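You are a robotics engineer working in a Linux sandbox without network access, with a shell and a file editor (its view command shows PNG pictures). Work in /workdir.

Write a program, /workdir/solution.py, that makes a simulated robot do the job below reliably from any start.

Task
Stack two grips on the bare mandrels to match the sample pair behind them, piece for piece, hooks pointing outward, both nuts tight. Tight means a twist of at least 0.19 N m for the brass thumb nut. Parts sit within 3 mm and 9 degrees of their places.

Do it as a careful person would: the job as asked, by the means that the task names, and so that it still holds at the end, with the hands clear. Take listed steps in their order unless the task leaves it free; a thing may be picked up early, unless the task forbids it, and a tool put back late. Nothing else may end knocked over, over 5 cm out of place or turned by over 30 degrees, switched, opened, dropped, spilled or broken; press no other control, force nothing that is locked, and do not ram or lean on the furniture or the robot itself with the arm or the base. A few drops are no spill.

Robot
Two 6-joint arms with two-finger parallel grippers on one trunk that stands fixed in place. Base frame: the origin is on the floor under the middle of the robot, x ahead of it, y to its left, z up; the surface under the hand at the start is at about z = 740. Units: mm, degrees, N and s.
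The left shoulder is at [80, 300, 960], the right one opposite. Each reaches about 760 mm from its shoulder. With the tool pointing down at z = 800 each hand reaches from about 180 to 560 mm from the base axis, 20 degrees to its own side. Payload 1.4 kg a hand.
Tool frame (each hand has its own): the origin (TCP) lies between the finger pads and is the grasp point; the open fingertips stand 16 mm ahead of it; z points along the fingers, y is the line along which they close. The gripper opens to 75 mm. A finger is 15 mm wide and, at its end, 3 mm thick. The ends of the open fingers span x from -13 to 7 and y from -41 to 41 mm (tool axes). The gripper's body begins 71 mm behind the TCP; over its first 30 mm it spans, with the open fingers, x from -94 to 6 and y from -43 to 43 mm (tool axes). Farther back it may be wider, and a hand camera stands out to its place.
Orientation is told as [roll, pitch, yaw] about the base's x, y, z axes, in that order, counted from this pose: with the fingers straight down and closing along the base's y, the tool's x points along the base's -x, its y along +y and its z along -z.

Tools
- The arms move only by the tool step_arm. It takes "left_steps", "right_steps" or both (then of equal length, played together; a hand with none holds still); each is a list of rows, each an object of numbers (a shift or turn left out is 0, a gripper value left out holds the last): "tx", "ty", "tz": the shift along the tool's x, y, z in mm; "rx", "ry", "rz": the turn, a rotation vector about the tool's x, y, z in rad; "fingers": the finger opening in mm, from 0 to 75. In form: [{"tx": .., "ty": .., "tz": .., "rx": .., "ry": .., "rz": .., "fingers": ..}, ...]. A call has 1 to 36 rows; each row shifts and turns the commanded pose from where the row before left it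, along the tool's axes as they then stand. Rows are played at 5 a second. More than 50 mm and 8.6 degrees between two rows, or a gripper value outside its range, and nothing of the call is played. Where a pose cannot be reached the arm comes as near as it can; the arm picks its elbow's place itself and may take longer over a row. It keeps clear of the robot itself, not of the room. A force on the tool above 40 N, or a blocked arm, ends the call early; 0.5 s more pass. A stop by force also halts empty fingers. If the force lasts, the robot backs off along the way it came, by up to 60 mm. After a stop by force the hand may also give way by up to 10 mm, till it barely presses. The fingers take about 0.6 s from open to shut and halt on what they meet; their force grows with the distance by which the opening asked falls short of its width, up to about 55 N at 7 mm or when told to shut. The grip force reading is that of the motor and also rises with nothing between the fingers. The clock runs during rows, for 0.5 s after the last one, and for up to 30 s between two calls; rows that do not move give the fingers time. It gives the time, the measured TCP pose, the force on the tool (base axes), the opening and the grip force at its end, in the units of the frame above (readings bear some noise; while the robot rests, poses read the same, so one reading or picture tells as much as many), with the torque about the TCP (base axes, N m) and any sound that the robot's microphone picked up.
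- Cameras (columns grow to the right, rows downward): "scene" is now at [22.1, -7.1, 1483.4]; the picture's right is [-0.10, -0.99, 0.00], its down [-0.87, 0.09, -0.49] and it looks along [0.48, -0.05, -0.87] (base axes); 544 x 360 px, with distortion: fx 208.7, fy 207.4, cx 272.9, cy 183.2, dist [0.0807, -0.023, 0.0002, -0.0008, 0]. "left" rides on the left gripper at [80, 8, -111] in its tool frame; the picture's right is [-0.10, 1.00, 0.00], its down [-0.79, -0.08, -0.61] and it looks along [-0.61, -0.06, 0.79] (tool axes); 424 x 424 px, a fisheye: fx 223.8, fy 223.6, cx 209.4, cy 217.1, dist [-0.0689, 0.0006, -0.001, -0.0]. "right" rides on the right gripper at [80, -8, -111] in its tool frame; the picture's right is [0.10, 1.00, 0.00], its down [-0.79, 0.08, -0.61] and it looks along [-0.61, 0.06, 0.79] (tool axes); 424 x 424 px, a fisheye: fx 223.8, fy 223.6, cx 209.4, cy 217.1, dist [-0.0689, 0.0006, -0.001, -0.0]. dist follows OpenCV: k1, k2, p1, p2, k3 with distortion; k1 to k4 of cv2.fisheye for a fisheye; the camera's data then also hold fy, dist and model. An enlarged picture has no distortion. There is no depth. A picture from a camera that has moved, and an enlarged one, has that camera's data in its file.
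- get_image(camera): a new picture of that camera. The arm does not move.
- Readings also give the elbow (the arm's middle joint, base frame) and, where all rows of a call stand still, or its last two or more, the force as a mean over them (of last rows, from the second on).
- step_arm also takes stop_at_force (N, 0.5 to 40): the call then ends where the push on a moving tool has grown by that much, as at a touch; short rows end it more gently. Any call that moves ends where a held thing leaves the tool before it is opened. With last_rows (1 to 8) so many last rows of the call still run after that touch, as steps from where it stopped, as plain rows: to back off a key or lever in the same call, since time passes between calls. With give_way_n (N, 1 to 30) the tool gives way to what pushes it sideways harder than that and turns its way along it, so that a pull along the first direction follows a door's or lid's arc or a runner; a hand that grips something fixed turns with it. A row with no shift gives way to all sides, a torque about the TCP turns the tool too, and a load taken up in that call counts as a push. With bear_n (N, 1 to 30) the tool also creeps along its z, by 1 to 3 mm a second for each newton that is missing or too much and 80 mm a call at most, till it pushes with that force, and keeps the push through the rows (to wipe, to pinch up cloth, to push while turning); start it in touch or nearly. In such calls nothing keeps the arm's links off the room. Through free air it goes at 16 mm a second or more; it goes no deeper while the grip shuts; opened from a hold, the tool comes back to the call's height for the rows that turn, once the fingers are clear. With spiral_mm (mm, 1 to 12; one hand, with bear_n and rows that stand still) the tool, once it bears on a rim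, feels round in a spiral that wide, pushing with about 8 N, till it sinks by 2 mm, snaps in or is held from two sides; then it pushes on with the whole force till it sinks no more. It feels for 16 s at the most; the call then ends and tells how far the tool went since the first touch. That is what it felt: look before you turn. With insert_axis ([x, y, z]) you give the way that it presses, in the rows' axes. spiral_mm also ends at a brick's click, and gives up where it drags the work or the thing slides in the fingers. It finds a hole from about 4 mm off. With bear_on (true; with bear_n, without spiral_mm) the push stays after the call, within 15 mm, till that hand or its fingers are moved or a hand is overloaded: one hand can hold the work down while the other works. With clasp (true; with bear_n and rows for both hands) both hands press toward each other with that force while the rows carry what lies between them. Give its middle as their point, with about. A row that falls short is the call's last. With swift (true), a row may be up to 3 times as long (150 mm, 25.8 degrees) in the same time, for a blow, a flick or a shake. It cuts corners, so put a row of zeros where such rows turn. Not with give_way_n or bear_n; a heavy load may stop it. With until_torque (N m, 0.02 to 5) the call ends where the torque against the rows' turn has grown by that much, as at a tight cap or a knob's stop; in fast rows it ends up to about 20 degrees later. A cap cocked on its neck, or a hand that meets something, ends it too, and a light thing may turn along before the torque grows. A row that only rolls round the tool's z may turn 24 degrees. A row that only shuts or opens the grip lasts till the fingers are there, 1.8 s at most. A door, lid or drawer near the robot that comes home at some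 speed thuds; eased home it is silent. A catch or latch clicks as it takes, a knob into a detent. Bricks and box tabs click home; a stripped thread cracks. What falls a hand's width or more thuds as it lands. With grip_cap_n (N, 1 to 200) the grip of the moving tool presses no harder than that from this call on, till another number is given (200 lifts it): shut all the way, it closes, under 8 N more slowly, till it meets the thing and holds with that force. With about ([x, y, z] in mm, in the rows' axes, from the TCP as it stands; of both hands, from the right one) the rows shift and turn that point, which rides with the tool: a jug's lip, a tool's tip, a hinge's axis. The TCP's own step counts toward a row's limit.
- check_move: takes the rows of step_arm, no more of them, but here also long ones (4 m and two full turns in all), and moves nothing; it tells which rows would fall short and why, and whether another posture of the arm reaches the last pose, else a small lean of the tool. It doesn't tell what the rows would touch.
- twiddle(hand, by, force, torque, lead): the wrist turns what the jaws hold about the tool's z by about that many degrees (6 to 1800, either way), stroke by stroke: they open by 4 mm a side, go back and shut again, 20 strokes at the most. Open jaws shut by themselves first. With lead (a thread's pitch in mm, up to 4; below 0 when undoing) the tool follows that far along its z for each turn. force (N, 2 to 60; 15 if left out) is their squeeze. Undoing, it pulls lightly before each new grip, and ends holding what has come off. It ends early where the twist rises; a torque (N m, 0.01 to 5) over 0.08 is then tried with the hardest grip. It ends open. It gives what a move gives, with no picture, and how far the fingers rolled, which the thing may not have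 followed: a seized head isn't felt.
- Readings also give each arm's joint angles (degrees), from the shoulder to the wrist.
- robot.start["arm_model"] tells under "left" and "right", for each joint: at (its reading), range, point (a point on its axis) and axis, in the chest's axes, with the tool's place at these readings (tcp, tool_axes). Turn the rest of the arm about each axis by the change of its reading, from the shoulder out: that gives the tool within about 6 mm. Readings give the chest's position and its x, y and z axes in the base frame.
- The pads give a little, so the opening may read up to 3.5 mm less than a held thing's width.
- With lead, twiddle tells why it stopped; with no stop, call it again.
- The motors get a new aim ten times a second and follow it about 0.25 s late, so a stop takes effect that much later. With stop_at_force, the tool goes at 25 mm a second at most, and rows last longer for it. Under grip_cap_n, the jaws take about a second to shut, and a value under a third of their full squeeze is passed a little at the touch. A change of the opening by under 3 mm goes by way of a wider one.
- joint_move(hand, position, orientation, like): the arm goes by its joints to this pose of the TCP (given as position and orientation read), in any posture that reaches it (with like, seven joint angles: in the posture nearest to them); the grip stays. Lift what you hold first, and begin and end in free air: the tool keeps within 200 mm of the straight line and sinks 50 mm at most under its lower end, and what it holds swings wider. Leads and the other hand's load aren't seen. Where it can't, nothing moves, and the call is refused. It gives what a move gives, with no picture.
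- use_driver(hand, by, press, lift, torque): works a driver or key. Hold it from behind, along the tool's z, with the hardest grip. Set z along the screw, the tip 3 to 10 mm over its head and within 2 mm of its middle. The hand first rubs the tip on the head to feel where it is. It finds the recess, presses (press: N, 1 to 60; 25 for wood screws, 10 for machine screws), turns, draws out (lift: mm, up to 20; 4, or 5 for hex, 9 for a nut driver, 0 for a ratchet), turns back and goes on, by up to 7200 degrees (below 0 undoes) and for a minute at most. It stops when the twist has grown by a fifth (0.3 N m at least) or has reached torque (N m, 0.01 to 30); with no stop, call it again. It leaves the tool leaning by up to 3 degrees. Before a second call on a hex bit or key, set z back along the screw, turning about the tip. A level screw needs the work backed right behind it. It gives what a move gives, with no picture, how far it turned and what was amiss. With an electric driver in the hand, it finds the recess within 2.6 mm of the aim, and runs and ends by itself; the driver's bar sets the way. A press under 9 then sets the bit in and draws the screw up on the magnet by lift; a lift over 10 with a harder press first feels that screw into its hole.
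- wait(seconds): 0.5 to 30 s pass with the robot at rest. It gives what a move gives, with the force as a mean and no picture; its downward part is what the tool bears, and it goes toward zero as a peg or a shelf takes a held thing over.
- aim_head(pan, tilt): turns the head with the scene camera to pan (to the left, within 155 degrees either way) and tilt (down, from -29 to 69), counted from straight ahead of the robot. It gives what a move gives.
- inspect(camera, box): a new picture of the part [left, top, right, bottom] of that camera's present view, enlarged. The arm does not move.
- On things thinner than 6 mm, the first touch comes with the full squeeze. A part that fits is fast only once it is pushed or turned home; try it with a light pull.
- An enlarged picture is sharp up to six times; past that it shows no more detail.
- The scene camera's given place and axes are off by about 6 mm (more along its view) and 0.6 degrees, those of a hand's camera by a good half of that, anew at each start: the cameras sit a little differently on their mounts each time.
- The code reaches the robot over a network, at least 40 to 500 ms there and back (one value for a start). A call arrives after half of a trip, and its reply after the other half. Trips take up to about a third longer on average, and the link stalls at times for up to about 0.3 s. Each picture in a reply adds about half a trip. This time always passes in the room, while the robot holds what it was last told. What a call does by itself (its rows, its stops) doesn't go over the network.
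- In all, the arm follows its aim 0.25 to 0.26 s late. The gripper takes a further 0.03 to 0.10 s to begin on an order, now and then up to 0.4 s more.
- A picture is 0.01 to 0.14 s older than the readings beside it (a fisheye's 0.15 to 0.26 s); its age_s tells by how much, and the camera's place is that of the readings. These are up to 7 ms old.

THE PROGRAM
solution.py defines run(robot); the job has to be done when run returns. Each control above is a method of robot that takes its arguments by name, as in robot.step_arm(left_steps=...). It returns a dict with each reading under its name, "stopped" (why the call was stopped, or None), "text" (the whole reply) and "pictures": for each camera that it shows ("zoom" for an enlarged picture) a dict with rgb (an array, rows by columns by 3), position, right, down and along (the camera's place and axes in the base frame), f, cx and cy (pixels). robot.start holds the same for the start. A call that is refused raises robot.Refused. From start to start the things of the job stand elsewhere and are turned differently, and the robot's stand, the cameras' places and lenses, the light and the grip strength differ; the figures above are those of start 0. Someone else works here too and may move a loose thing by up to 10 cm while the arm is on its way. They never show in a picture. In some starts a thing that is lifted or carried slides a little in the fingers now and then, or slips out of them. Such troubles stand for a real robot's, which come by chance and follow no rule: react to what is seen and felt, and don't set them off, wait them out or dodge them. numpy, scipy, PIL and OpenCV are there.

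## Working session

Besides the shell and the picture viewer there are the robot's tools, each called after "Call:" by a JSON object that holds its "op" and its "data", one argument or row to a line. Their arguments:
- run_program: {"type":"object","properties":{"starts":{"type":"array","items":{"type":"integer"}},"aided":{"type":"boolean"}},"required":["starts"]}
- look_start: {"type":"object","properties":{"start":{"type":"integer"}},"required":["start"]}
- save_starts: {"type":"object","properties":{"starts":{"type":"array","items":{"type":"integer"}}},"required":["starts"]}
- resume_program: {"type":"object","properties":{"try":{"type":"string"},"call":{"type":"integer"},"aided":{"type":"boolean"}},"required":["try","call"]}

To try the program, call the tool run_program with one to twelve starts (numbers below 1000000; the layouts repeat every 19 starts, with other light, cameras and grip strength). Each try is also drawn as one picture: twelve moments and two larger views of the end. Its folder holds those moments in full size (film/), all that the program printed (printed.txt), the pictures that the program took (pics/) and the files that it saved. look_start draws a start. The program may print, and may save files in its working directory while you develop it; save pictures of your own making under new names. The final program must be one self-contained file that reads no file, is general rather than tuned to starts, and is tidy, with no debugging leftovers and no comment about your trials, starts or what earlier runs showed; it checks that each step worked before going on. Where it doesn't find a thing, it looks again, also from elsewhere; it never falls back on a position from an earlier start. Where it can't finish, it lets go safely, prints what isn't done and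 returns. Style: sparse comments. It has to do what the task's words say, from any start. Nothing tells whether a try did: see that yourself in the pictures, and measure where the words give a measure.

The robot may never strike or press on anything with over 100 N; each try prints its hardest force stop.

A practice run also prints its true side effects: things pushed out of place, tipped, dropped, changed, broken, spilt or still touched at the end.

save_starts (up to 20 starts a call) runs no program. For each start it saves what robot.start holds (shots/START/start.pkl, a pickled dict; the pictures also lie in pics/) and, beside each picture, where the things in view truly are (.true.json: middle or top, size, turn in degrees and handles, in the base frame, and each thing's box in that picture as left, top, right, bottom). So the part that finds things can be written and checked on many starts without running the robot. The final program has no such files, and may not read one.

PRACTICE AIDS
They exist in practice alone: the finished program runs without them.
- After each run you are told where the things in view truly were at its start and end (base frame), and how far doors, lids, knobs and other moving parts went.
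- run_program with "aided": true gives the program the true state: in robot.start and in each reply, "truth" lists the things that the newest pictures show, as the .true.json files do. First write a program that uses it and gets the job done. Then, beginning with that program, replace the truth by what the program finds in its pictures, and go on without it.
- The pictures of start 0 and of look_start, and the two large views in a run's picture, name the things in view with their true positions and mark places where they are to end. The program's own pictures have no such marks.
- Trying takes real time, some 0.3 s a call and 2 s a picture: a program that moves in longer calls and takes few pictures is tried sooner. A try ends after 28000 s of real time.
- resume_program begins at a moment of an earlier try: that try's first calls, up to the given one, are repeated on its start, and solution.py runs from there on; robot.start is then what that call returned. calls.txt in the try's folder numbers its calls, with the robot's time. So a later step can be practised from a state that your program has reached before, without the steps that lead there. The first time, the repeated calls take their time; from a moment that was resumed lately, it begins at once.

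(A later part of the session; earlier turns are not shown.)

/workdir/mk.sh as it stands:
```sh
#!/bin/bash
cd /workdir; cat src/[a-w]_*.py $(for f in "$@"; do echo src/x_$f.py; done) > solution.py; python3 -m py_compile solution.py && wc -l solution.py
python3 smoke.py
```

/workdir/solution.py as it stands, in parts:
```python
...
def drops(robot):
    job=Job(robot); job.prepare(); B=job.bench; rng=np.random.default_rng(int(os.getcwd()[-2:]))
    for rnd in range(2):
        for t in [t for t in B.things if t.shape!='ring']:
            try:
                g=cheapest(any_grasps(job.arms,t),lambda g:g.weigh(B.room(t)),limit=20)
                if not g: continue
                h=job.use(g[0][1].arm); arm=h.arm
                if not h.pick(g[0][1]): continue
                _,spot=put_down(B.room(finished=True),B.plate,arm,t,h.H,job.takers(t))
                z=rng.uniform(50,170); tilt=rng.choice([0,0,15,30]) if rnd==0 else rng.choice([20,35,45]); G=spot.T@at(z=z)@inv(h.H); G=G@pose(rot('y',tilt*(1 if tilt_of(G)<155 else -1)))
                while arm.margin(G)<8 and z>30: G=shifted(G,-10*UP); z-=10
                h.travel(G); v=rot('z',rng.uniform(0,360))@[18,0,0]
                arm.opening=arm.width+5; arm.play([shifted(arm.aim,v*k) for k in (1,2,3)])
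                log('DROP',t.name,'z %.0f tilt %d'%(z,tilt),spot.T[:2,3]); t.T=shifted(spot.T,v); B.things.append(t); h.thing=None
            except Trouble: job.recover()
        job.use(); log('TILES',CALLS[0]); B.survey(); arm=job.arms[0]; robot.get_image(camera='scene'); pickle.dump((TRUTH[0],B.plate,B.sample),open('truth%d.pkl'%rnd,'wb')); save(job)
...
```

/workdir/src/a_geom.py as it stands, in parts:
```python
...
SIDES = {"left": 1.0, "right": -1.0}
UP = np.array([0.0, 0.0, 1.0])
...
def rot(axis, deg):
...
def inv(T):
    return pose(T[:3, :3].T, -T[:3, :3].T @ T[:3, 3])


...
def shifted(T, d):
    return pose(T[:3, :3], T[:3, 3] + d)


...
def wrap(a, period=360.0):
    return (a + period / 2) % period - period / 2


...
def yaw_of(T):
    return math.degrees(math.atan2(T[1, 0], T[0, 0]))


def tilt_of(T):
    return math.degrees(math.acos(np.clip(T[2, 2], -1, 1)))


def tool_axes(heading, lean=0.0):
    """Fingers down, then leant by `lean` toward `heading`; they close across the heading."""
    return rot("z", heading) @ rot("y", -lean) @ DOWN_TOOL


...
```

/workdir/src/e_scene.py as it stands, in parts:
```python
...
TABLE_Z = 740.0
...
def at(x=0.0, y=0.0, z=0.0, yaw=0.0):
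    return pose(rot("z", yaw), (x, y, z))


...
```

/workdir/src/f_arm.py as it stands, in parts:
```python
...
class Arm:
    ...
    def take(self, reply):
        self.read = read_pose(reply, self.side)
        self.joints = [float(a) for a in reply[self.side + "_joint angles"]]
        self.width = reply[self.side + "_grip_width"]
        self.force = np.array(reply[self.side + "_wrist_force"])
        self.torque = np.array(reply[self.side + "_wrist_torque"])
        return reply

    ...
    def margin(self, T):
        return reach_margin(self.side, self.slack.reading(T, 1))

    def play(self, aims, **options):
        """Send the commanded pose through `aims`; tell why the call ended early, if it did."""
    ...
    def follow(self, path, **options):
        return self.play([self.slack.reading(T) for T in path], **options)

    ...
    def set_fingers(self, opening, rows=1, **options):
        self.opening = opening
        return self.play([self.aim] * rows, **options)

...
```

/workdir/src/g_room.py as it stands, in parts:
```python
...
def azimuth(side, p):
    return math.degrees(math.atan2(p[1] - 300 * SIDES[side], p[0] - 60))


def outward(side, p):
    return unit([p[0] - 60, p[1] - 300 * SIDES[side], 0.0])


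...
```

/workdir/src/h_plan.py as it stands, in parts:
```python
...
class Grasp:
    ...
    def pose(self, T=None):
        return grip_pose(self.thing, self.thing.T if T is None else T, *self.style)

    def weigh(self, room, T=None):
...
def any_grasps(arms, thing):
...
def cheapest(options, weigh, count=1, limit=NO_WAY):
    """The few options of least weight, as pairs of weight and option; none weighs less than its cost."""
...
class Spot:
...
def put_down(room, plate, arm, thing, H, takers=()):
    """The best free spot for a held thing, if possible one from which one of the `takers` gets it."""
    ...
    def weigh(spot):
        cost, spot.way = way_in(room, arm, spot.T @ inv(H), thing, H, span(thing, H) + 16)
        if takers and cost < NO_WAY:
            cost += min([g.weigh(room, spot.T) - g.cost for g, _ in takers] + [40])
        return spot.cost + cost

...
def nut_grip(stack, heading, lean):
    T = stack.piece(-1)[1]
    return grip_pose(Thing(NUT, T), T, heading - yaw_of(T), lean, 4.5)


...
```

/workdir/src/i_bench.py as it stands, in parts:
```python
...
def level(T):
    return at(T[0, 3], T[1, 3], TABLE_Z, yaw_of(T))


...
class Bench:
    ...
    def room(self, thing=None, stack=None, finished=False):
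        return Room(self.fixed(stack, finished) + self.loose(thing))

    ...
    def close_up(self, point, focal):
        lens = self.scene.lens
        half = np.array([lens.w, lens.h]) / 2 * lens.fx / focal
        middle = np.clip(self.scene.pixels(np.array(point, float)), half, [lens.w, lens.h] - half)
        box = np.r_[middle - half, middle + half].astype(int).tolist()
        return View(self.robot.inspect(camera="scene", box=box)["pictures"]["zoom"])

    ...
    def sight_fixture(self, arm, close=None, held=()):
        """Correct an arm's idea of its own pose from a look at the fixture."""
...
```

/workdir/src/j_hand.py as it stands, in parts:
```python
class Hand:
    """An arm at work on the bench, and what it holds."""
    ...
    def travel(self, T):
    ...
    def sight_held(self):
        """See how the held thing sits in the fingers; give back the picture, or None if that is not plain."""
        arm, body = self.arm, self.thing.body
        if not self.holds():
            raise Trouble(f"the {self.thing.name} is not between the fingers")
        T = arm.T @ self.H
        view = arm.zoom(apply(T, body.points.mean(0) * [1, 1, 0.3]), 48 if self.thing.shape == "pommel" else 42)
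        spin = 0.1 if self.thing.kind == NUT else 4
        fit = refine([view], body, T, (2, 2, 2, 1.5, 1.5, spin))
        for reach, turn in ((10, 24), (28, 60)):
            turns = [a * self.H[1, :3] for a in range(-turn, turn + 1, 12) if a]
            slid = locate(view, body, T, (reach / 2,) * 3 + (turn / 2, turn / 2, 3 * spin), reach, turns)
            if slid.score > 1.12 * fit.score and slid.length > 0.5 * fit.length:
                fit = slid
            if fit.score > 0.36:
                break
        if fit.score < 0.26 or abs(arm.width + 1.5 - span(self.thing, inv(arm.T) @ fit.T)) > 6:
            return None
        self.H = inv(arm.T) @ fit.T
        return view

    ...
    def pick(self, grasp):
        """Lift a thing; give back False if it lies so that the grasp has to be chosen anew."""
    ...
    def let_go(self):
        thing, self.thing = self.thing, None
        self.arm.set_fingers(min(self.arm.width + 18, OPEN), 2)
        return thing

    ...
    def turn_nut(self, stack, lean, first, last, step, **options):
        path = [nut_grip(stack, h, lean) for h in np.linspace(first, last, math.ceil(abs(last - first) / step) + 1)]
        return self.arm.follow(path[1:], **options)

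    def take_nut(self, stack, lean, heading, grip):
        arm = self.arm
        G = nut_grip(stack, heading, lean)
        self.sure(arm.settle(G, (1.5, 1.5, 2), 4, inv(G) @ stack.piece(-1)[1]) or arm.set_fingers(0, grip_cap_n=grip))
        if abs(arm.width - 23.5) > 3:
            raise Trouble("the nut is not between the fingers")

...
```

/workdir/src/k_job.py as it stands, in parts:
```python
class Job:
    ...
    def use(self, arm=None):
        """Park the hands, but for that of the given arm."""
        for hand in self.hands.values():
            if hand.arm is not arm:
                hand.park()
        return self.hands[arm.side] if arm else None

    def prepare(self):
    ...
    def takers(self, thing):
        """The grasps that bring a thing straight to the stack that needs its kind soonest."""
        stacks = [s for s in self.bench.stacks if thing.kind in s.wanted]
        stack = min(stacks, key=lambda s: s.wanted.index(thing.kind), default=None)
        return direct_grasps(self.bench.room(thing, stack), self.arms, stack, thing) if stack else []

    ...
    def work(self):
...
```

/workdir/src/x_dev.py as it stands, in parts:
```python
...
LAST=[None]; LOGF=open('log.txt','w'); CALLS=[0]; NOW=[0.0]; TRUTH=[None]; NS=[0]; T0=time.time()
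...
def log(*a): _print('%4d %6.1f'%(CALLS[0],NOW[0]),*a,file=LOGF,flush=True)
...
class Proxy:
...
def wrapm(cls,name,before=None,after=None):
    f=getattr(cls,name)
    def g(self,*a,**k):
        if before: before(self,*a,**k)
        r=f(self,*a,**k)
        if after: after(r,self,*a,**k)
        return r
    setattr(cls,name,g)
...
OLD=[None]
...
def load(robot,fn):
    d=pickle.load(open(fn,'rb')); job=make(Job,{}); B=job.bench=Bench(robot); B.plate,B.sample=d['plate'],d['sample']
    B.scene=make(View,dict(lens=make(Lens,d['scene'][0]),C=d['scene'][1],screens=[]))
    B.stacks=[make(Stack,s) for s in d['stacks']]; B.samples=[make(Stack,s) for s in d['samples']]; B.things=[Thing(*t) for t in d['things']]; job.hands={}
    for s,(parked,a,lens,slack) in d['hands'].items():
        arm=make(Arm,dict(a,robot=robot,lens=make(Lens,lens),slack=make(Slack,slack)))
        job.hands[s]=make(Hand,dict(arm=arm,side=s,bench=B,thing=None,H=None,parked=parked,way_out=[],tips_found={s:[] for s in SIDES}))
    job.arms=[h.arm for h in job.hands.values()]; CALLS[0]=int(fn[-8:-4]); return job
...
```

```bash
cd /workdir && for f in runs/02[5-9]_start*/log.txt; do awk -v f=$f '/PICK|THREAD|PUT|SCREW|STEP/{ctx=$0; if($0~/PICK/){pk=$0}} /left the tool/{ if(ctx!~/SCREW/){print f; print "   " substr(pk,1,75); print "   " substr(ctx,1,50); print "   " substr($0,1,60); getline; print "   " substr($0,1,70)}}' $f; done | sed -E 's/ +/ /g' | paste - - - - - | sed -E 's/runs.//; s/.log.txt//; s/!! None stopped in//; s/hand.: the[^\t]*//' | cut -c1-230
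```

```text
027_start29	 244 416.6 PICK left steel ferrule [691.6 236.8] 70 (270, 44, 4.5, 0) 10 w	 255 435.2 PUT steel ferrule	 257 439.1  row 9 (left 	 257 439.1 play l 35 T [523.6 253.2 816.3] lag [0. 0. 0.] [0. 0
027_start29	 244 416.6 PICK left steel ferrule [691.6 236.8] 70 (270, 44, 4.5, 0) 10 w	 255 435.2 PUT steel ferrule	 257 439.1 TROUBLE the left arm stopped: stopped in row 9 (	 257 439.1 PUT steel ferrule
027_start29	 756 1248.5 PICK right brass nut [279.8 88.9] 60 (0, 30, 3.5, 0) 10 way (a	 756 1248.5 PICK right brass nut [279.8 88.9] 60 	 768 1266.8  row 5 (right 	 768 1266.8 play r 5 T [276.8 84.3 797.9] lag [0. 0. 0.] [0. 0.
027_start29	 756 1248.5 PICK right brass nut [279.8 88.9] 60 (0, 30, 3.5, 0) 10 way (a	 756 1248.5 PICK right brass nut [279.8 88.9] 60 	 768 1266.8 TROUBLE the right arm stopped: stopped in row 5 	 768 1266.8 let go [278.3 87. 77
027_start31	 786 1310.7 PICK left brass ring [352.6 18.4] 120 (180, 35, 3.0, 0) 10 way	 798 1328.6 THREAD brass ring left	 799 1332.3  row 12 (left 	 799 1332.3 play l 12 T [466.8 94.3 948.6] lag [0. 0. 0.] [0. 0
027_start31	 786 1310.7 PICK left brass ring [352.6 18.4] 120 (180, 35, 3.0, 0) 10 way	 798 1328.6 THREAD brass ring left	 799 1332.3 TROUBLE the left arm stopped: stopped in row 12 	 799 1332.3 let go [467.3 89. 928.8]
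027_start33	 48 106.3 PICK left brass ring [535.1 134.9] 64 (285, 20, 3.0, 4) 10 way 	 61 149.3 PUT brass ring	 62 156.2  row 27 (left 	 62 156.2 play l 36 T [398.6 -6.3 871.4] lag [0. 0. 0.] [0. 0
027_start33	 48 106.3 PICK left brass ring [535.1 134.9] 64 (285, 20, 3.0, 4) 10 way 	 61 149.3 PUT brass ring	 62 156.2 TROUBLE the left arm stopped: stopped in row 27 	 62 156.2 PUT brass ring
029_start32	 776 1602.5 PICK left brass ring [385.9 46.8] 150 (180, 35, 3.0, 0) 10 way	 776 1602.5 PICK left brass ring [385.9 46.8] 150	 784 1617.8  row 4 (left 	 784 1617.8 play l 4 T [381.4 46.6 791.3] lag [0. 0. 0.] [0. 0.
029_start32	 776 1602.5 PICK left brass ring [385.9 46.8] 150 (180, 35, 3.0, 0) 10 way	 776 1602.5 PICK left brass ring [385.9 46.8] 150	 784 1617.8 TROUBLE the left arm stopped: stopped in row 4 (	 785 1618.9 play l 2 T [382. 46.
029_start36	 200 440.4 PICK left brass ferrule [269.8 176. ] 173 (180, 0, 4.5, 0) 10 w	 200 440.4 PICK left brass ferrule [269.8 176. ] 	 207 455.4  row 6 (left 	 207 455.4 play l 6 T [267.2 177.6 799.1] lag [0. 0. 0.] [0. 0.
029_start36	 200 440.4 PICK left brass ferrule [269.8 176. ] 173 (180, 0, 4.5, 0) 10 w	 200 440.4 PICK left brass ferrule [269.8 176. ] 	 207 455.4 TROUBLE the left arm stopped: stopped in row 6 (	 208 456.7 play l 2 T [267.4 178.
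029_start40	 90 212.9 PICK right brass nut [ 411.7 -381.5] -0 (345, 20, 3.5, 0) 10 wa	 90 212.9 PICK right brass nut [ 411.7 -381.5] -	 99 230.7  row 12 (right 	 99 230.7 play r 20 T [ 435. -141.3 835.6] lag [0. 0. 0.] [0
029_start40	 90 212.9 PICK right brass nut [ 411.7 -381.5] -0 (345, 20, 3.5, 0) 10 wa	 90 212.9 PICK right brass nut [ 411.7 -381.5] -	 99 230.7 TROUBLE the right arm stopped: stopped in row 12	 100 231.7 play l 2 T [ 5.2 615. 980
029_start41	 53 142.3 PICK left pale pommel [560.2 154.9] 43 (330, 20, 7.0, 0) 10 way	 53 142.3 PICK left pale pommel [560.2 154.9] 43	 63 168.0  row 36 (left 	 63 168.0 play l 45 T [335.1 135.8 835.5] lag [0. 0. 0.] [0. 0
029_start41	 53 142.3 PICK left pale pommel [560.2 154.9] 43 (330, 20, 7.0, 0) 10 way	 53 142.3 PICK left pale pommel [560.2 154.9] 43	 63 168.0 TROUBLE the left arm stopped: stopped in row 36 	 64 169.0 play l 2 T [334.7 135.3 83
```

```bash
cd /workdir && cat > src/x_t2.py <<'EOF'
def run(robot):
    robot=Proxy(robot); job=load(robot,'/workdir/runs/029_start32/s0333.pkl'); CALLS[0]=459
    h=job.hands['right']; arm=h.arm; B=job.bench; stack=B.stacks[1]; stack.nut_gap=0; arm.take(robot.start); arm.aim=arm.read; arm.opening=42.
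    lean,first,last=30,95,-35
    def nut():
        robot.get_image(camera='right')
        y=[(t['yaw'],t['centre'][2]) for t in TRUTH[0] or [] if 'nut' in t['name'] and np.linalg.norm(t['centre'][:2]-stack.foot[:2,3])<25]
        return '%.1f,%.1f'%y[0] if y else '-'
    try:
        log('start',nut()); log([t for t in TRUTH[0] if 'nut' in t['name']])
        for grip,n,step in ((22,25,5),(22,12,5),(200,25,3),(200,25,3),(200,12,3)):
            h.take_nut(stack,lean,first,grip); y0=yaw_of(arm.read); out=['grip %.1f'%LAST[0]['right_gripper_force']]
            for k in range(0,n):
                stop=arm.follow([nut_grip(stack,first-k*step,lean)]); mz=arm.torque[2]
                out.append('%.0f/%.2f/%s'%(wrap(y0-yaw_of(arm.read)),mz,nut()))
                if mz>1.3 or stop: break
            log('TQ',grip,*out); arm.set_fingers(42.); log('open',arm.torque[2],nut()); h.turn_nut(stack,lean,first-k*step,first,8); log('back',arm.torque[2],nut())
    except Exception: log('CRASH',traceback.format_exc())
EOF
./mk.sh dev t2 2>&1 | tail -8
```

```text
 460    0.0 start -
 460    0.0 CRASH Traceback (most recent call last):
  File "/workdir/solution.py", line 2031, in run
    log('start',nut()); log([t for t in TRUTH[0] if 'nut' in t['name']])
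                                        ~~~~~^^^
TypeError: 'NoneType' object is not iterable
```

Call:
{"op": "resume_program", "data": {
  "try": "029_start32",
  "call": 459,
  "aided": true
}}

```text
start 32: the program ran to its end; ended at 1086 s after 2 calls; force stops 0; side effects: none; picture: runs/030_start32/film.png
truly, at the start (base frame, mm): brass ferrule middle [649.0, 405.0, 748.0], turned 123.0 degrees; black horn ring middle [443.0, -155.0, 744.0], turned 172.0 degrees; white bone ring middle [426.0, 356.0, 744.0], turned -10.0 degrees; dark grip block middle [626.0, -88.0, 760.0], turned 2.0 degrees; white bone ring middle [498.0, -475.0, 744.0], turned 61.0 degrees; black horn ring middle [460.0, 218.0, 744.0], turned -116.0 degrees; dark hooked pommel middle [509.0, 435.0, 756.0], turned -55.0 degrees; brass end ring middle [777.0, -189.0, 744.0], turned -53.0 degrees; steel ferrule middle [406.0, 254.0, 748.0], turned 1.0 degrees; red resin ring middle [472.0, -284.0, 744.0], turned 48.0 degrees; pale grip block middle [469.0, 283.0, 754.0], turned 145.0 degrees; black horn ring middle [381.0, 54.0, 744.0], turned 106.0 degrees; pale grip block middle [540.0, 172.0, 754.0], turned 119.0 degrees; red resin ring middle [350.0, -262.0, 744.0], turned -59.0 degrees; pale hooked pommel middle [604.0, 281.0, 756.0], turned 165.0 degrees; brass thumb nut middle [633.0, -263.0, 746.0], turned -2.0 degrees
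truly, at the end (base frame, mm): brass ferrule middle [649.0, 405.0, 748.0], turned 123.0 degrees; black horn ring middle [443.0, -155.0, 744.0], turned 172.0 degrees; white bone ring middle [426.0, 356.0, 744.0], turned -10.0 degrees; dark grip block middle [626.0, -88.0, 760.0], turned 2.0 degrees; white bone ring middle [498.0, -475.0, 744.0], turned 61.0 degrees; black horn ring middle [460.0, 218.0, 744.0], turned -116.0 degrees; dark hooked pommel middle [509.0, 435.0, 756.0], turned -55.0 degrees; steel ferrule middle [495.0, -60.0, 764.0], turned -89.0 degrees; red resin ring middle [495.0, -60.0, 776.0], turned 87.0 degrees; pale grip block middle [495.0, -60.0, 794.0], turned 90.0 degrees; black horn ring middle [495.0, -60.0, 812.0], turned 90.0 degrees; pale grip block middle [495.0, -60.0, 830.0], turned 90.0 degrees; red resin ring middle [495.0, -60.0, 848.0], turned 90.0 degrees; pale hooked pommel middle [496.0, -72.0, 868.0], turned -86.0 degrees; brass thumb nut middle [633.0, -263.0, 746.0], turned -2.0 degrees; brass thumb nut middle [603.0, 15.0, 746.0], turned 40.0 degrees
```

```bash
cd /workdir && cat runs/030_start32/log.txt | cut -c1-900 | head -20; ls runs/030_start32/pics | tail -3; ls shots | head -3; ls shots/0 shots/0/pics 2>/dev/null | head -20
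```

```text
 460    0.0 start -
 460    0.0 [{'name': 'brass thumb nut', 'centre': [633.0, -263.0, 746.0], 'size': [25.0, 25.0, 12.0], 'yaw': -2.0, 'tilt': 0, 'foot_top_z': [740.0, 752.0]}]
 461 1086.3       play r 1 T [495.1 -59.6 905.7] lag [-0.4  0.3 -1.1] [0.4 0.2 0.2] F [3.1 1.4 1.7] Mz 0.03 w 5.3 Q 23.70 48.74 53.01 68.72 62.59 -69.97 23.81 48.68 52.81 68.82 63.07 -69.72
 461 1086.3 TROUBLE the nut is not between the fingers
 461 1086.3 CRASH Traceback (most recent call last):
  File "solution.py", line 2033, in run
    h.take_nut(stack,lean,first,grip); y0=yaw_of(arm.read); out=['grip %.1f'%LAST[0]['right_gripper_force']]
    ~~~~~~~~~~^^^^^^^^^^^^^^^^^^^^^^^
  File "solution.py", line 1762, in take_nut
    raise Trouble("the nut is not between the fingers")
<run_path>.Trouble: the nut is not between the fingers

514_right.json
514_right.png
0
1
10
shots/0:
pics
start.pkl

shots/0/pics:
000_left.json
000_left.png
000_left.true.json
000_right.json
000_right.png
000_right.true.json
000_scene.json
000_scene.png
000_scene.true.json
```

```bash
cd /workdir && cat >> src/x_dev.py <<'EOF'
def vd(v): return dict(png=cv2.imencode('.png',v.rgb.astype(np.uint8))[1],lens=v.lens.__dict__,C=v.C,screens=v.screens)
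def keep(tag,**k): pickle.dump(k,open('k%04d_%s.pkl'%(CALLS[0],tag),'wb'))
def bstate(B): return dict(plate=B.plate,sample=B.sample,stacks=[s.__dict__ for s in B.stacks],samples=[s.__dict__ for s in B.samples],things=[(t.kind,t.T) for t in B.things])
_zoom=Arm.zoom
ZOOM=[None]
def zoom(A,*a,**k):
    v=_zoom(A,*a,**k); ZOOM[0]=vd(v); return v
Arm.zoom=zoom
wrapm(Bench,'sight_thing',after=lambda r,B,arm,t,reach:keep('thing',view=ZOOM[0],kind=t.kind,T0=OLD[0],reach=reach,ok=r,bench=bstate(B),truth=TRUTH[0]))
wrapm(Bench,'sight_piece',after=lambda r,B,arm,s,k:keep('piece',view=ZOOM[0],side=s.side,k=k,bench=bstate(B),truth=TRUTH[0]))
H0=[None]
wrapm(Hand,'sight_held',lambda h:H0.__setitem__(0,h.H),lambda r,h:keep('held',view=ZOOM[0],kind=h.thing.kind,H0=H0[0],H=h.H,T=h.arm.T,width=h.arm.width,truth=TRUTH[0]))
EOF
cat > src/x_drop.py <<'EOF'
def drops(robot):
    job=Job(robot); job.prepare(); B=job.bench; rng=np.random.default_rng(int(os.getcwd()[-2:]))
    def record(rnd):
        job.use(); tiles=[]
        for x in (375,650):
            for y in (-390,0,390): tiles.append(vd(B.close_up([x,B.plate[1,3]+y,TABLE_Z+10],900)))
        robot.get_image(camera='scene'); truth=TRUTH[0]; looks=[]
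        for arm in job.arms:
            h=job.use(arm)
            for p in (B.plate[:3,3]+[-60,SIDES[h.side]*120,0],B.plate[:3,3]+[90,SIDES[h.side]*60,0],B.plate[:3,3]+[-100,SIDES[h.side]*280,0]):
                T=pose(tool_axes(azimuth(h.side,p),25),p*[1,1,0]-90*outward(h.side,p)+960*UP)
                while arm.margin(T)<12 and np.linalg.norm(T[:2,3]-[60,300*SIDES[h.side]])>300: T=shifted(T,-20*outward(h.side,p))
                if arm.margin(T)<12: continue
                try: h.travel(T)
                except Trouble: continue
                B.sight_fixture(arm); looks.append(vd(arm.zoom(p,170)))
        keep('drop',tiles=tiles,looks=looks,truth=truth,bench=bstate(B)); log('TRUTH',[(t['name'][:12],*t['centre'],t['yaw'],t['tilt']) for t in truth if t['tilt'] or t['foot_top_z'][0]>741]); job.use()
    todo=[t for t in B.things if t.shape!='ring']+[t for t in B.things if t.shape=='ring'][:3]
    for n,t in enumerate(todo):
        try:
            g=cheapest(any_grasps(job.arms,t),lambda g:g.weigh(B.room(t)),limit=20)
            if not g: continue
            h=job.use(g[0][1].arm); arm=h.arm
            if not h.pick(g[0][1]): continue
            _,spot=put_down(B.room(finished=True),B.plate,arm,t,h.H,job.takers(t)); S=spot.T; z=rng.uniform(50,170)
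            if n%4==3:
                S=B.plate@at(rng.uniform(-55,40),rng.uniform(-120,120),0,yaw_of(S)); z=180
            tilt=rng.choice([0,15,30,40]); G=S@at(z=z)@inv(h.H); G=G@pose(rot('y',tilt*(1 if tilt_of(G)<155 else -1)))
            while arm.margin(G)<8 and z>30 and n%4!=3: G=shifted(G,-10*UP); z-=10
            if arm.margin(G)<8: G=spot.T@at(z=60)@inv(h.H)
            h.travel(G); v=rot('z',rng.uniform(0,360))@[18,0,0]
            arm.opening=arm.width+5; arm.play([shifted(arm.aim,v*k) for k in (1,2,3)])
            log('DROP',t.name,'z %.0f tilt %d'%(z,tilt),S[:2,3]); t.T=level(shifted(S,v)); B.things.append(t); h.thing=None
        except Trouble:
            for h in job.hands.values():
                if not h.parked: h.arm.play([h.arm.aim]*2); h.let_go()
    record(0)
def nuts(robot):
    job=Job(robot); job.prepare(); B=job.bench; B.stacks=B.stacks[int(os.getcwd()[-1])%2:][:1]; stack=B.stacks[0]
    def nut(h):
        robot.get_image(camera=h.side)
        y=[(t['yaw'],t['centre'][2]) for t in TRUTH[0] or [] if 'nut' in t['name'] and np.linalg.norm(t['centre'][:2]-stack.foot[:2,3])<25]
        return '%.0f,%.0f'%y[0] if y else '-'
    wrapm(Hand,'turn_nut',after=lambda r,h,*a,**k:log('   nut',nut(h),'%.0f'%wrap(yaw_of(h.arm.T)+180),'Mz %.2f'%h.arm.torque[2]))
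    def tighten(h,stack,lean,first,last):
        arm=h.arm
        for grip,n,step in ((22,10,4),(200,25,3),(200,25,3),(200,12,3)):
            h.take_nut(stack,lean,first,grip); y0=yaw_of(arm.read); out=['grip %.1f'%LAST[0][h.side+'_gripper_force']]; n=min(n,int((first-last)/step))
            for k in range(0,n):
                stop=arm.follow([nut_grip(stack,first-k*step,lean)]); mz=arm.torque[2]
                out.append('%.0f/%.2f/%s'%(wrap(y0-yaw_of(arm.read)),mz,nut(h).split(',')[0]))
                if mz>1.3 or stop: break
            log('TQ',grip,*out); arm.set_fingers(42.); log('open',arm.torque[2],nut(h)); h.turn_nut(stack,lean,first-k*step,first,8)
        return True
    Hand.tighten=tighten; job.work()
def run(robot):
    try: (drops if os.getcwd()[-2:] in ('40','41','42','44','45') else nuts)(Proxy(robot))
    except Exception: log('CRASH',traceback.format_exc())
EOF
python3 - <<'EOF'
import re
p='/workdir/src/j_hand.py'; s=open(p).read()
s=s.replace("if slid.score > 1.12 * fit.score and slid.length > 0.5 * fit.length:","if slid.merit > 1.25 * fit.merit + 1:")
open(p,'w').write(s)
EOF
./mk.sh dev drop 2>&1 | tail -4
```

```text
undefined: set()
unknown attrs: set()
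smoke ok
```

Call:
{"op": "run_program", "data": {
  "starts": [40,41,42,44,45,46,47,48,49],
  "aided": true
}}

```text
start 40: the program ran to its end; ended at 431 s after 209 calls; force stops 0; side effects: none; picture: runs/031_start40/film.png
truly, at the start (base frame, mm): brass ferrule middle [494.0, -150.0, 748.0], turned 10.0 degrees; black horn ring middle [595.0, -192.0, 744.0], turned 175.0 degrees; white bone ring middle [487.0, 175.0, 744.0], turned -179.0 degrees; dark grip block middle [413.0, 8.0, 760.0], turned 10.0 degrees; white bone ring middle [650.0, -128.0, 744.0], turned 69.0 degrees; black horn ring middle [476.0, 335.0, 744.0], turned -24.0 degrees; dark hooked pommel middle [358.0, 270.0, 756.0], turned -157.0 degrees; brass end ring middle [634.0, -387.0, 744.0], turned 97.0 degrees; steel ferrule middle [351.0, -4.0, 748.0], turned -73.0 degrees; red resin ring middle [600.0, 22.0, 744.0], turned -95.0 degrees; pale grip block middle [530.0, 254.0, 754.0], turned -19.0 degrees; black horn ring middle [315.0, -231.0, 744.0], turned -107.0 degrees; pale grip block middle [575.0, -62.0, 754.0], turned -177.0 degrees; red resin ring middle [299.0, -114.0, 744.0], turned 179.0 degrees; pale hooked pommel middle [561.0, 177.0, 756.0], turned -115.0 degrees; brass thumb nut middle [415.0, -385.0, 746.0], turned -103.0 degrees
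truly, at the end (base frame, mm): brass ferrule middle [423.0, -192.0, 748.0], turned -22.0 degrees; black horn ring middle [595.0, -192.0, 744.0], turned 175.0 degrees; white bone ring middle [487.0, 175.0, 744.0], turned -179.0 degrees; dark grip block middle [321.0, -4.0, 760.0], turned 90.0 degrees; white bone ring middle [650.0, -128.0, 744.0], turned 69.0 degrees; black horn ring middle [582.0, 281.0, 744.0], turned -2.0 degrees; dark hooked pommel middle [508.0, 427.0, 756.0], turned -159.0 degrees; brass end ring middle [634.0, -387.0, 744.0], turned 97.0 degrees; steel ferrule middle [282.0, 7.0, 748.0], turned -90.0 degrees; red resin ring middle [389.0, 84.0, 744.0], turned -118.0 degrees; pale grip block middle [383.0, 163.0, 754.0], turned 28.0 degrees; black horn ring middle [386.0, -41.0, 744.0], turned 150.0 degrees; pale grip block middle [293.0, 201.0, 754.0], turned -117.0 degrees; red resin ring middle [299.0, -114.0, 744.0], turned 179.0 degrees; pale hooked pommel middle [561.0, 177.0, 756.0], turned -115.0 degrees; brass thumb nut middle [493.0, -285.0, 746.0], turned -102.0 degrees

start 41: the program ran to its end; ended at 423 s after 200 calls; force stops 0; side effects: none; picture: runs/031_start41/film.png
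truly, at the start (base frame, mm): brass ferrule middle [480.0, 327.0, 748.0], turned -134.0 degrees; black horn ring middle [598.0, -328.0, 744.0], turned -4.0 degrees; white bone ring middle [287.0, 253.0, 744.0], turned -46.0 degrees; dark grip block middle [311.0, -324.0, 760.0], turned -66.0 degrees; white bone ring middle [260.0, -137.0, 744.0], turned -91.0 degrees; black horn ring middle [491.0, 394.0, 744.0], turned 149.0 degrees; dark hooked pommel middle [355.0, 148.0, 756.0], turned -78.0 degrees; brass end ring middle [702.0, -253.0, 744.0], turned 25.0 degrees; steel ferrule middle [626.0, 348.0, 748.0], turned -33.0 degrees; red resin ring middle [386.0, 17.0, 744.0], turned 23.0 degrees; pale grip block middle [557.0, 325.0, 754.0], turned 101.0 degrees; black horn ring middle [607.0, -96.0, 744.0], turned -43.0 degrees; pale grip block middle [640.0, 235.0, 754.0], turned 53.0 degrees; red resin ring middle [585.0, 34.0, 744.0], turned -46.0 degrees; pale hooked pommel middle [559.0, 158.0, 756.0], turned 43.0 degrees; brass thumb nut middle [508.0, -199.0, 746.0], turned -52.0 degrees
truly, at the end (base frame, mm): brass ferrule middle [413.0, -172.0, 748.0], turned -68.0 degrees; black horn ring middle [558.0, -100.0, 744.0], turned -133.0 degrees; white bone ring middle [287.0, 253.0, 744.0], turned -46.0 degrees; dark grip block middle [286.0, 39.0, 756.0], turned -161.0 degrees; white bone ring middle [260.0, -137.0, 744.0], turned -91.0 degrees; black horn ring middle [523.0, 293.0, 744.0], turned 179.0 degrees; dark hooked pommel middle [341.0, 476.0, 756.0], turned -59.0 degrees; brass end ring middle [702.0, -253.0, 744.0], turned 25.0 degrees; steel ferrule middle [372.0, 129.0, 748.0], turned 30.0 degrees; red resin ring middle [391.0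, 5.0, 744.0], turned 24.0 degrees; pale grip block middle [378.0, 215.0, 754.0], turned 61.0 degrees; black horn ring middle [618.0, -98.0, 744.0], turned -53.0 degrees; pale grip block middle [449.0, -118.0, 754.0], turned -18.0 degrees; red resin ring middle [585.0, 34.0, 744.0], turned -46.0 degrees; pale hooked pommel middle [326.0, 57.0, 755.0], turned -110.0 degrees; brass thumb nut middle [285.0, 181.0, 746.0], turned 6.0 degrees

start 42: the program ran to its end; ended at 413 s after 195 calls; force stops 0; side effects: none; picture: runs/031_start42/film.png
truly, at the start (base frame, mm): brass ferrule middle [641.0, 139.0, 748.0], turned -162.0 degrees; black horn ring middle [597.0, -72.0, 744.0], turned -33.0 degrees; white bone ring middle [486.0, 277.0, 744.0], turned 124.0 degrees; dark grip block middle [548.0, -264.0, 760.0], turned -50.0 degrees; white bone ring middle [417.0, -9.0, 744.0], turned -11.0 degrees; black horn ring middle [570.0, 146.0, 744.0], turned -118.0 degrees; dark hooked pommel middle [357.0, 146.0, 756.0], turned 148.0 degrees; brass end ring middle [501.0, -97.0, 744.0], turned 175.0 degrees; steel ferrule middle [615.0, 507.0, 748.0], turned -14.0 degrees; red resin ring middle [550.0, 71.0, 744.0], turned -175.0 degrees; pale grip block middle [397.0, 307.0, 754.0], turned -20.0 degrees; black horn ring middle [630.0, -145.0, 744.0], turned 124.0 degrees; pale grip block middle [438.0, 199.0, 754.0], turned 3.0 degrees; red resin ring middle [336.0, -338.0, 744.0], turned 112.0 degrees; pale hooked pommel middle [626.0, 241.0, 756.0], turned 60.0 degrees; brass thumb nut middle [538.0, -345.0, 746.0], turned -71.0 degrees
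truly, at the end (base frame, mm): brass ferrule middle [369.0, -97.0, 748.0], turned 173.0 degrees; black horn ring middle [381.0, 176.0, 744.0], turned 36.0 degrees; white bone ring middle [490.0, 289.0, 744.0], turned 178.0 degrees; dark grip block middle [317.0, 40.0, 760.0], turned 19.0 degrees; white bone ring middle [417.0, -9.0, 744.0], turned -11.0 degrees; black horn ring middle [583.0, 159.0, 744.0], turned -119.0 degrees; dark hooked pommel middle [309.0, -222.0, 756.0], turned -44.0 degrees; brass end ring middle [501.0, -97.0, 744.0], turned 175.0 degrees; steel ferrule middle [414.0, -142.0, 748.0], turned -31.0 degrees; red resin ring middle [550.0, 71.0, 744.0], turned -175.0 degrees; pale grip block middle [413.0, 150.0, 755.0], turned -78.0 degrees; black horn ring middle [630.0, -145.0, 744.0], turned 124.0 degrees; pale grip block middle [426.0, 221.0, 754.0], turned -57.0 degrees; red resin ring middle [322.0, 193.0, 744.0], turned 35.0 degrees; pale hooked pommel middle [626.0, 241.0, 756.0], turned 60.0 degrees; brass thumb nut middle [547.0, 126.0, 746.0], turned -74.0 degrees

start 44: the program ran to its end; ended at 386 s after 192 calls; force stops 0; side effects: none; picture: runs/031_start44/film.png
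truly, at the start (base frame, mm): brass ferrule middle [584.0, -97.0, 748.0], turned 147.0 degrees; black horn ring middle [534.0, -214.0, 744.0], turned 72.0 degrees; white bone ring middle [493.0, 104.0, 744.0], turned -60.0 degrees; dark grip block middle [408.0, -378.0, 760.0], turned 87.0 degrees; white bone ring middle [385.0, -226.0, 744.0], turned 106.0 degrees; black horn ring middle [735.0, 189.0, 744.0], turned -133.0 degrees; dark hooked pommel middle [447.0, 312.0, 756.0], turned -75.0 degrees; brass end ring middle [501.0, -453.0, 744.0], turned -49.0 degrees; steel ferrule middle [555.0, -27.0, 748.0], turned -43.0 degrees; red resin ring middle [357.0, -70.0, 744.0], turned -175.0 degrees; pale grip block middle [329.0, 64.0, 754.0], turned -152.0 degrees; black horn ring middle [650.0, -16.0, 744.0], turned 137.0 degrees; pale grip block middle [400.0, -156.0, 754.0], turned -41.0 degrees; red resin ring middle [723.0, -284.0, 744.0], turned 47.0 degrees; pale hooked pommel middle [513.0, 235.0, 756.0], turned 157.0 degrees; brass thumb nut middle [474.0, -324.0, 746.0], turned -129.0 degrees
truly, at the end (base frame, mm): brass ferrule middle [306.0, 180.0, 748.0], turned -121.0 degrees; black horn ring middle [478.0, -135.0, 760.0], turned -73.0 degrees; white bone ring middle [493.0, 104.0, 744.0], turned -60.0 degrees; dark grip block middle [261.0, 36.0, 760.0], turned -147.0 degrees; white bone ring middle [385.0, -226.0, 744.0], turned 106.0 degrees; black horn ring middle [735.0, 189.0, 744.0], turned -133.0 degrees; dark hooked pommel middle [524.0, 285.0, 755.0], turned 143.0 degrees; brass end ring middle [501.0, -453.0, 744.0], turned -49.0 degrees; steel ferrule middle [274.0, 102.0, 748.0], turned 59.0 degrees; red resin ring middle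 [374.0, -52.0, 744.0], turned -151.0 degrees; pale grip block middle [339.0, 81.0, 754.0], turned -135.0 degrees; black horn ring middle [650.0, -16.0, 744.0], turned 137.0 degrees; pale grip block middle [647.0, -328.0, 754.0], turned 5.0 degrees; red resin ring middle [374.0, 140.0, 776.0], turned 53.0 degrees; pale hooked pommel middle [363.0, 141.0, 756.0], turned -153.0 degrees; brass thumb nut middle [410.0, -98.0, 746.0], turned 133.0 degrees

start 45: the program ran to its end; ended at 387 s after 199 calls; force stops 0; side effects: none; picture: runs/031_start45/film.png
truly, at the start (base frame, mm): brass ferrule middle [555.0, 349.0, 748.0], turned -10.0 degrees; black horn ring middle [474.0, -33.0, 744.0], turned -48.0 degrees; white bone ring middle [571.0, 208.0, 744.0], turned 126.0 degrees; dark grip block middle [341.0, -209.0, 760.0], turned 15.0 degrees; white bone ring middle [544.0, -108.0, 744.0], turned 38.0 degrees; black horn ring middle [520.0, 472.0, 744.0], turned 25.0 degrees; dark hooked pommel middle [364.0, 263.0, 756.0], turned -172.0 degrees; brass end ring middle [400.0, 23.0, 744.0], turned 32.0 degrees; steel ferrule middle [552.0, 287.0, 748.0], turned -57.0 degrees; red resin ring middle [368.0, 159.0, 744.0], turned 115.0 degrees; pale grip block middle [678.0, 335.0, 754.0], turned 61.0 degrees; black horn ring middle [604.0, 51.0, 744.0], turned -141.0 degrees; pale grip block middle [347.0, 402.0, 754.0], turned 10.0 degrees; red resin ring middle [364.0, -83.0, 744.0], turned 158.0 degrees; pale hooked pommel middle [374.0, 493.0, 756.0], turned -139.0 degrees; brass thumb nut middle [601.0, -141.0, 746.0], turned 61.0 degrees
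truly, at the end (base frame, mm): brass ferrule middle [291.0, -141.0, 748.0], turned -60.0 degrees; black horn ring middle [474.0, -33.0, 744.0], turned -48.0 degrees; white bone ring middle [571.0, 208.0, 744.0], turned 126.0 degrees; dark grip block middle [282.0, 62.0, 760.0], turned 20.0 degrees; white bone ring middle [349.0, -175.0, 744.0], turned 129.0 degrees; black horn ring middle [531.0, 342.0, 744.0], turned -9.0 degrees; dark hooked pommel middle [409.0, 201.0, 755.0], turned 27.0 degrees; brass end ring middle [400.0, 23.0, 744.0], turned 32.0 degrees; steel ferrule middle [305.0, 21.0, 748.0], turned -114.0 degrees; red resin ring middle [363.0, 160.0, 744.0], turned 110.0 degrees; pale grip block middle [388.0, -41.0, 755.0], turned -90.0 degrees; black horn ring middle [604.0, 51.0, 744.0], turned -141.0 degrees; pale grip block middle [503.0, -164.0, 754.0], turned 22.0 degrees; red resin ring middle [311.0, -95.0, 744.0], turned 100.0 degrees; pale hooked pommel middle [347.0, 212.0, 756.0], turned 26.0 degrees; brass thumb nut middle [433.0, 197.0, 752.0], turned -123.0 degrees

start 46: the program ran to its end; ended at 1083 s after 638 calls; force stops 0; side effects: none; picture: runs/031_start46/film.png
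truly, at the start (base frame, mm): brass ferrule middle [470.0, 172.0, 748.0], turned 29.0 degrees; black horn ring middle [558.0, -434.0, 744.0], turned 31.0 degrees; white bone ring middle [574.0, -22.0, 744.0], turned 67.0 degrees; dark grip block middle [360.0, -209.0, 760.0], turned 176.0 degrees; white bone ring middle [307.0, -90.0, 744.0], turned -168.0 degrees; black horn ring middle [640.0, 354.0, 744.0], turned 39.0 degrees; dark hooked pommel middle [643.0, 191.0, 756.0], turned -85.0 degrees; brass end ring middle [417.0, -258.0, 744.0], turned 89.0 degrees; steel ferrule middle [568.0, 269.0, 748.0], turned -41.0 degrees; red resin ring middle [371.0, -152.0, 744.0], turned -159.0 degrees; pale grip block middle [320.0, 241.0, 754.0], turned 68.0 degrees; black horn ring middle [674.0, -155.0, 744.0], turned 64.0 degrees; pale grip block middle [386.0, 69.0, 754.0], turned 79.0 degrees; red resin ring middle [381.0, -372.0, 744.0], turned -131.0 degrees; pale hooked pommel middle [568.0, 144.0, 756.0], turned -100.0 degrees; brass thumb nut middle [531.0, -229.0, 746.0], turned 47.0 degrees
truly, at the end (base frame, mm): brass ferrule middle [495.0, 60.0, 764.0], turned -90.0 degrees; black horn ring middle [495.0, 60.0, 840.0], turned 88.0 degrees; white bone ring middle [495.0, 60.0, 832.0], turned 88.0 degrees; dark grip block middle [495.0, 60.0, 808.0], turned -91.0 degrees; white bone ring middle [495.0, 60.0, 784.0], turned -92.0 degrees; black horn ring middle [495.0, 60.0, 776.0], turned -90.0 degrees; dark hooked pommel middle [495.0, 72.0, 860.0], turned 87.0 degrees; brass end ring middle [495.0, 62.0, 880.0], turned 88.0 degrees; steel ferrule middle [568.0, 269.0, 748.0], turned -41.0 degrees; red resin ring middle [371.0, -152.0, 744.0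], turned -159.0 degrees; pale grip block middle [320.0, 241.0, 754.0], turned 68.0 degrees; black horn ring middle [674.0, -155.0, 744.0], turned 64.0 degrees; pale grip block middle [386.0, 69.0, 754.0], turned 79.0 degrees; red resin ring middle [381.0, -372.0, 744.0], turned -131.0 degrees; pale hooked pommel middle [568.0, 144.0, 756.0], turned -100.0 degrees; brass thumb nut middle [495.0, 60.0, 890.0], turned -11.0 degrees

start 47: the program ran to its end; ended at 1050 s after 647 calls; force stops 0; side effects: none; picture: runs/031_start47/film.png
truly, at the start (base frame, mm): brass ferrule middle [295.0, 302.0, 748.0], turned -137.0 degrees; black horn ring middle [601.0, -33.0, 744.0], turned -176.0 degrees; white bone ring middle [349.0, 235.0, 744.0], turned -15.0 degrees; dark grip block middle [772.0, -269.0, 760.0], turned 18.0 degrees; white bone ring middle [376.0, -255.0, 744.0], turned -176.0 degrees; black horn ring middle [426.0, 246.0, 744.0], turned 48.0 degrees; dark hooked pommel middle [418.0, 116.0, 756.0], turned -143.0 degrees; brass end ring middle [478.0, -217.0, 744.0], turned -38.0 degrees; steel ferrule middle [545.0, 141.0, 748.0], turned 157.0 degrees; red resin ring middle [334.0, -95.0, 744.0], turned -114.0 degrees; pale grip block middle [631.0, 201.0, 754.0], turned 113.0 degrees; black horn ring middle [594.0, -515.0, 744.0], turned 65.0 degrees; pale grip block middle [405.0, -179.0, 754.0], turned -168.0 degrees; red resin ring middle [546.0, -183.0, 744.0], turned 18.0 degrees; pale hooked pommel middle [540.0, 258.0, 756.0], turned -158.0 degrees; brass thumb nut middle [459.0, -315.0, 746.0], turned 96.0 degrees
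truly, at the end (base frame, mm): brass ferrule middle [295.0, 302.0, 748.0], turned -137.0 degrees; black horn ring middle [495.0, -110.0, 812.0], turned -92.0 degrees; white bone ring middle [349.0, 235.0, 744.0], turned -15.0 degrees; dark grip block middle [772.0, -269.0, 760.0], turned 18.0 degrees; white bone ring middle [376.0, -255.0, 744.0], turned -176.0 degrees; black horn ring middle [426.0, 246.0, 744.0], turned 48.0 degrees; dark hooked pommel middle [418.0, 116.0, 756.0], turned -143.0 degrees; brass end ring middle [478.0, -217.0, 744.0], turned -38.0 degrees; steel ferrule middle [495.0, -110.0, 764.0], turned 90.0 degrees; red resin ring middle [495.0, -110.0, 776.0], turned -91.0 degrees; pale grip block middle [495.0, -110.0, 830.0], turned 88.0 degrees; black horn ring middle [594.0, -515.0, 744.0], turned 65.0 degrees; pale grip block middle [495.0, -110.0, 794.0], turned -92.0 degrees; red resin ring middle [495.0, -110.0, 848.0], turned 88.0 degrees; pale hooked pommel middle [495.0, -122.0, 868.0], turned -90.0 degrees; brass thumb nut middle [495.0, -110.0, 890.0], turned 87.0 degrees

start 48: the program ran to its end; ended at 1213 s after 649 calls; force stops 0; side effects: none; picture: runs/031_start48/film.png
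truly, at the start (base frame, mm): brass ferrule middle [599.0, 227.0, 748.0], turned -68.0 degrees; black horn ring middle [567.0, -236.0, 744.0], turned 108.0 degrees; white bone ring middle [350.0, 171.0, 744.0], turned 106.0 degrees; dark grip block middle [334.0, -76.0, 760.0], turned -10.0 degrees; white bone ring middle [462.0, -228.0, 744.0], turned -94.0 degrees; black horn ring middle [461.0, 296.0, 744.0], turned -8.0 degrees; dark hooked pommel middle [422.0, 70.0, 756.0], turned 77.0 degrees; brass end ring middle [290.0, -262.0, 744.0], turned -39.0 degrees; steel ferrule middle [682.0, 239.0, 748.0], turned 68.0 degrees; red resin ring middle [530.0, -349.0, 744.0], turned -105.0 degrees; pale grip block middle [543.0, 370.0, 754.0], turned 5.0 degrees; black horn ring middle [613.0, -22.0, 744.0], turned 21.0 degrees; pale grip block middle [455.0, 180.0, 754.0], turned 0.0 degrees; red resin ring middle [580.0, 68.0, 744.0], turned -177.0 degrees; pale hooked pommel middle [283.0, 261.0, 756.0], turned 22.0 degrees; brass thumb nut middle [644.0, -279.0, 746.0], turned -122.0 degrees
truly, at the end (base frame, mm): brass ferrule middle [495.0, 110.0, 764.0], turned -90.0 degrees; black horn ring middle [567.0, -236.0, 744.0], turned 108.0 degrees; white bone ring middle [495.0, 110.0, 784.0], turned 90.0 degrees; dark grip block middle [495.0, 110.0, 808.0], turned -91.0 degrees; white bone ring middle [495.0, 110.0, 832.0], turned -91.0 degrees; black horn ring middle [495.0, 110.0, 776.0], turned -90.0 degrees; dark hooked pommel middle [495.0, 122.0, 860.0], turned 88.0 degrees; brass end ring middle [496.0, 111.0, 880.0], turned 88.0 degrees; steel ferrule middle [682.0, 239.0, 748.0], turned 68.0 degrees; red resin ring middle [530.0, -349.0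, 744.0], turned -105.0 degrees; pale grip block middle [543.0, 370.0, 754.0], turned 5.0 degrees; black horn ring middle [495.0, 110.0, 840.0], turned 88.0 degrees; pale grip block middle [455.0, 180.0, 754.0], turned 0.0 degrees; red resin ring middle [580.0, 68.0, 744.0], turned -177.0 degrees; pale hooked pommel middle [283.0, 261.0, 756.0], turned 22.0 degrees; brass thumb nut middle [644.0, -279.0, 746.0], turned -122.0 degrees

start 49: the program ran to its end; ended at 1051 s after 636 calls; force stops 0; side effects: none; picture: runs/031_start49/film.png
truly, at the start (base frame, mm): brass ferrule middle [435.0, 330.0, 748.0], turned 167.0 degrees; black horn ring middle [547.0, 147.0, 744.0], turned -160.0 degrees; white bone ring middle [362.0, -43.0, 744.0], turned 180.0 degrees; dark grip block middle [413.0, -274.0, 760.0], turned -174.0 degrees; white bone ring middle [533.0, -231.0, 744.0], turned 100.0 degrees; black horn ring middle [477.0, 404.0, 744.0], turned -163.0 degrees; dark hooked pommel middle [565.0, -112.0, 756.0], turned 109.0 degrees; brass end ring middle [546.0, 42.0, 744.0], turned 90.0 degrees; steel ferrule middle [586.0, 273.0, 748.0], turned 52.0 degrees; red resin ring middle [397.0, -117.0, 744.0], turned -92.0 degrees; pale grip block middle [759.0, 259.0, 754.0], turned -115.0 degrees; black horn ring middle [595.0, -467.0, 744.0], turned 17.0 degrees; pale grip block middle [402.0, 96.0, 754.0], turned 11.0 degrees; red resin ring middle [350.0, -394.0, 744.0], turned 57.0 degrees; pale hooked pommel middle [428.0, 193.0, 756.0], turned 12.0 degrees; brass thumb nut middle [601.0, -238.0, 746.0], turned -85.0 degrees
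truly, at the end (base frame, mm): brass ferrule middle [435.0, 330.0, 748.0], turned 167.0 degrees; black horn ring middle [547.0, 147.0, 744.0], turned -160.0 degrees; white bone ring middle [362.0, -43.0, 744.0], turned 180.0 degrees; dark grip block middle [413.0, -274.0, 760.0], turned -174.0 degrees; white bone ring middle [533.0, -231.0, 744.0], turned 100.0 degrees; black horn ring middle [477.0, 404.0, 744.0], turned -163.0 degrees; dark hooked pommel middle [565.0, -112.0, 756.0], turned 109.0 degrees; brass end ring middle [546.0, 42.0, 744.0], turned 90.0 degrees; steel ferrule middle [495.0, -60.0, 764.0], turned -92.0 degrees; red resin ring middle [495.0, -60.0, 776.0], turned -90.0 degrees; pale grip block middle [495.0, -60.0, 830.0], turned -91.0 degrees; black horn ring middle [495.0, -60.0, 812.0], turned 89.0 degrees; pale grip block middle [495.0, -60.0, 794.0], turned 90.0 degrees; red resin ring middle [495.0, -60.0, 848.0], turned 89.0 degrees; pale hooked pommel middle [495.0, -72.0, 868.0], turned -92.0 degrees; brass thumb nut middle [601.0, -238.0, 746.0], turned -85.0 degrees
```

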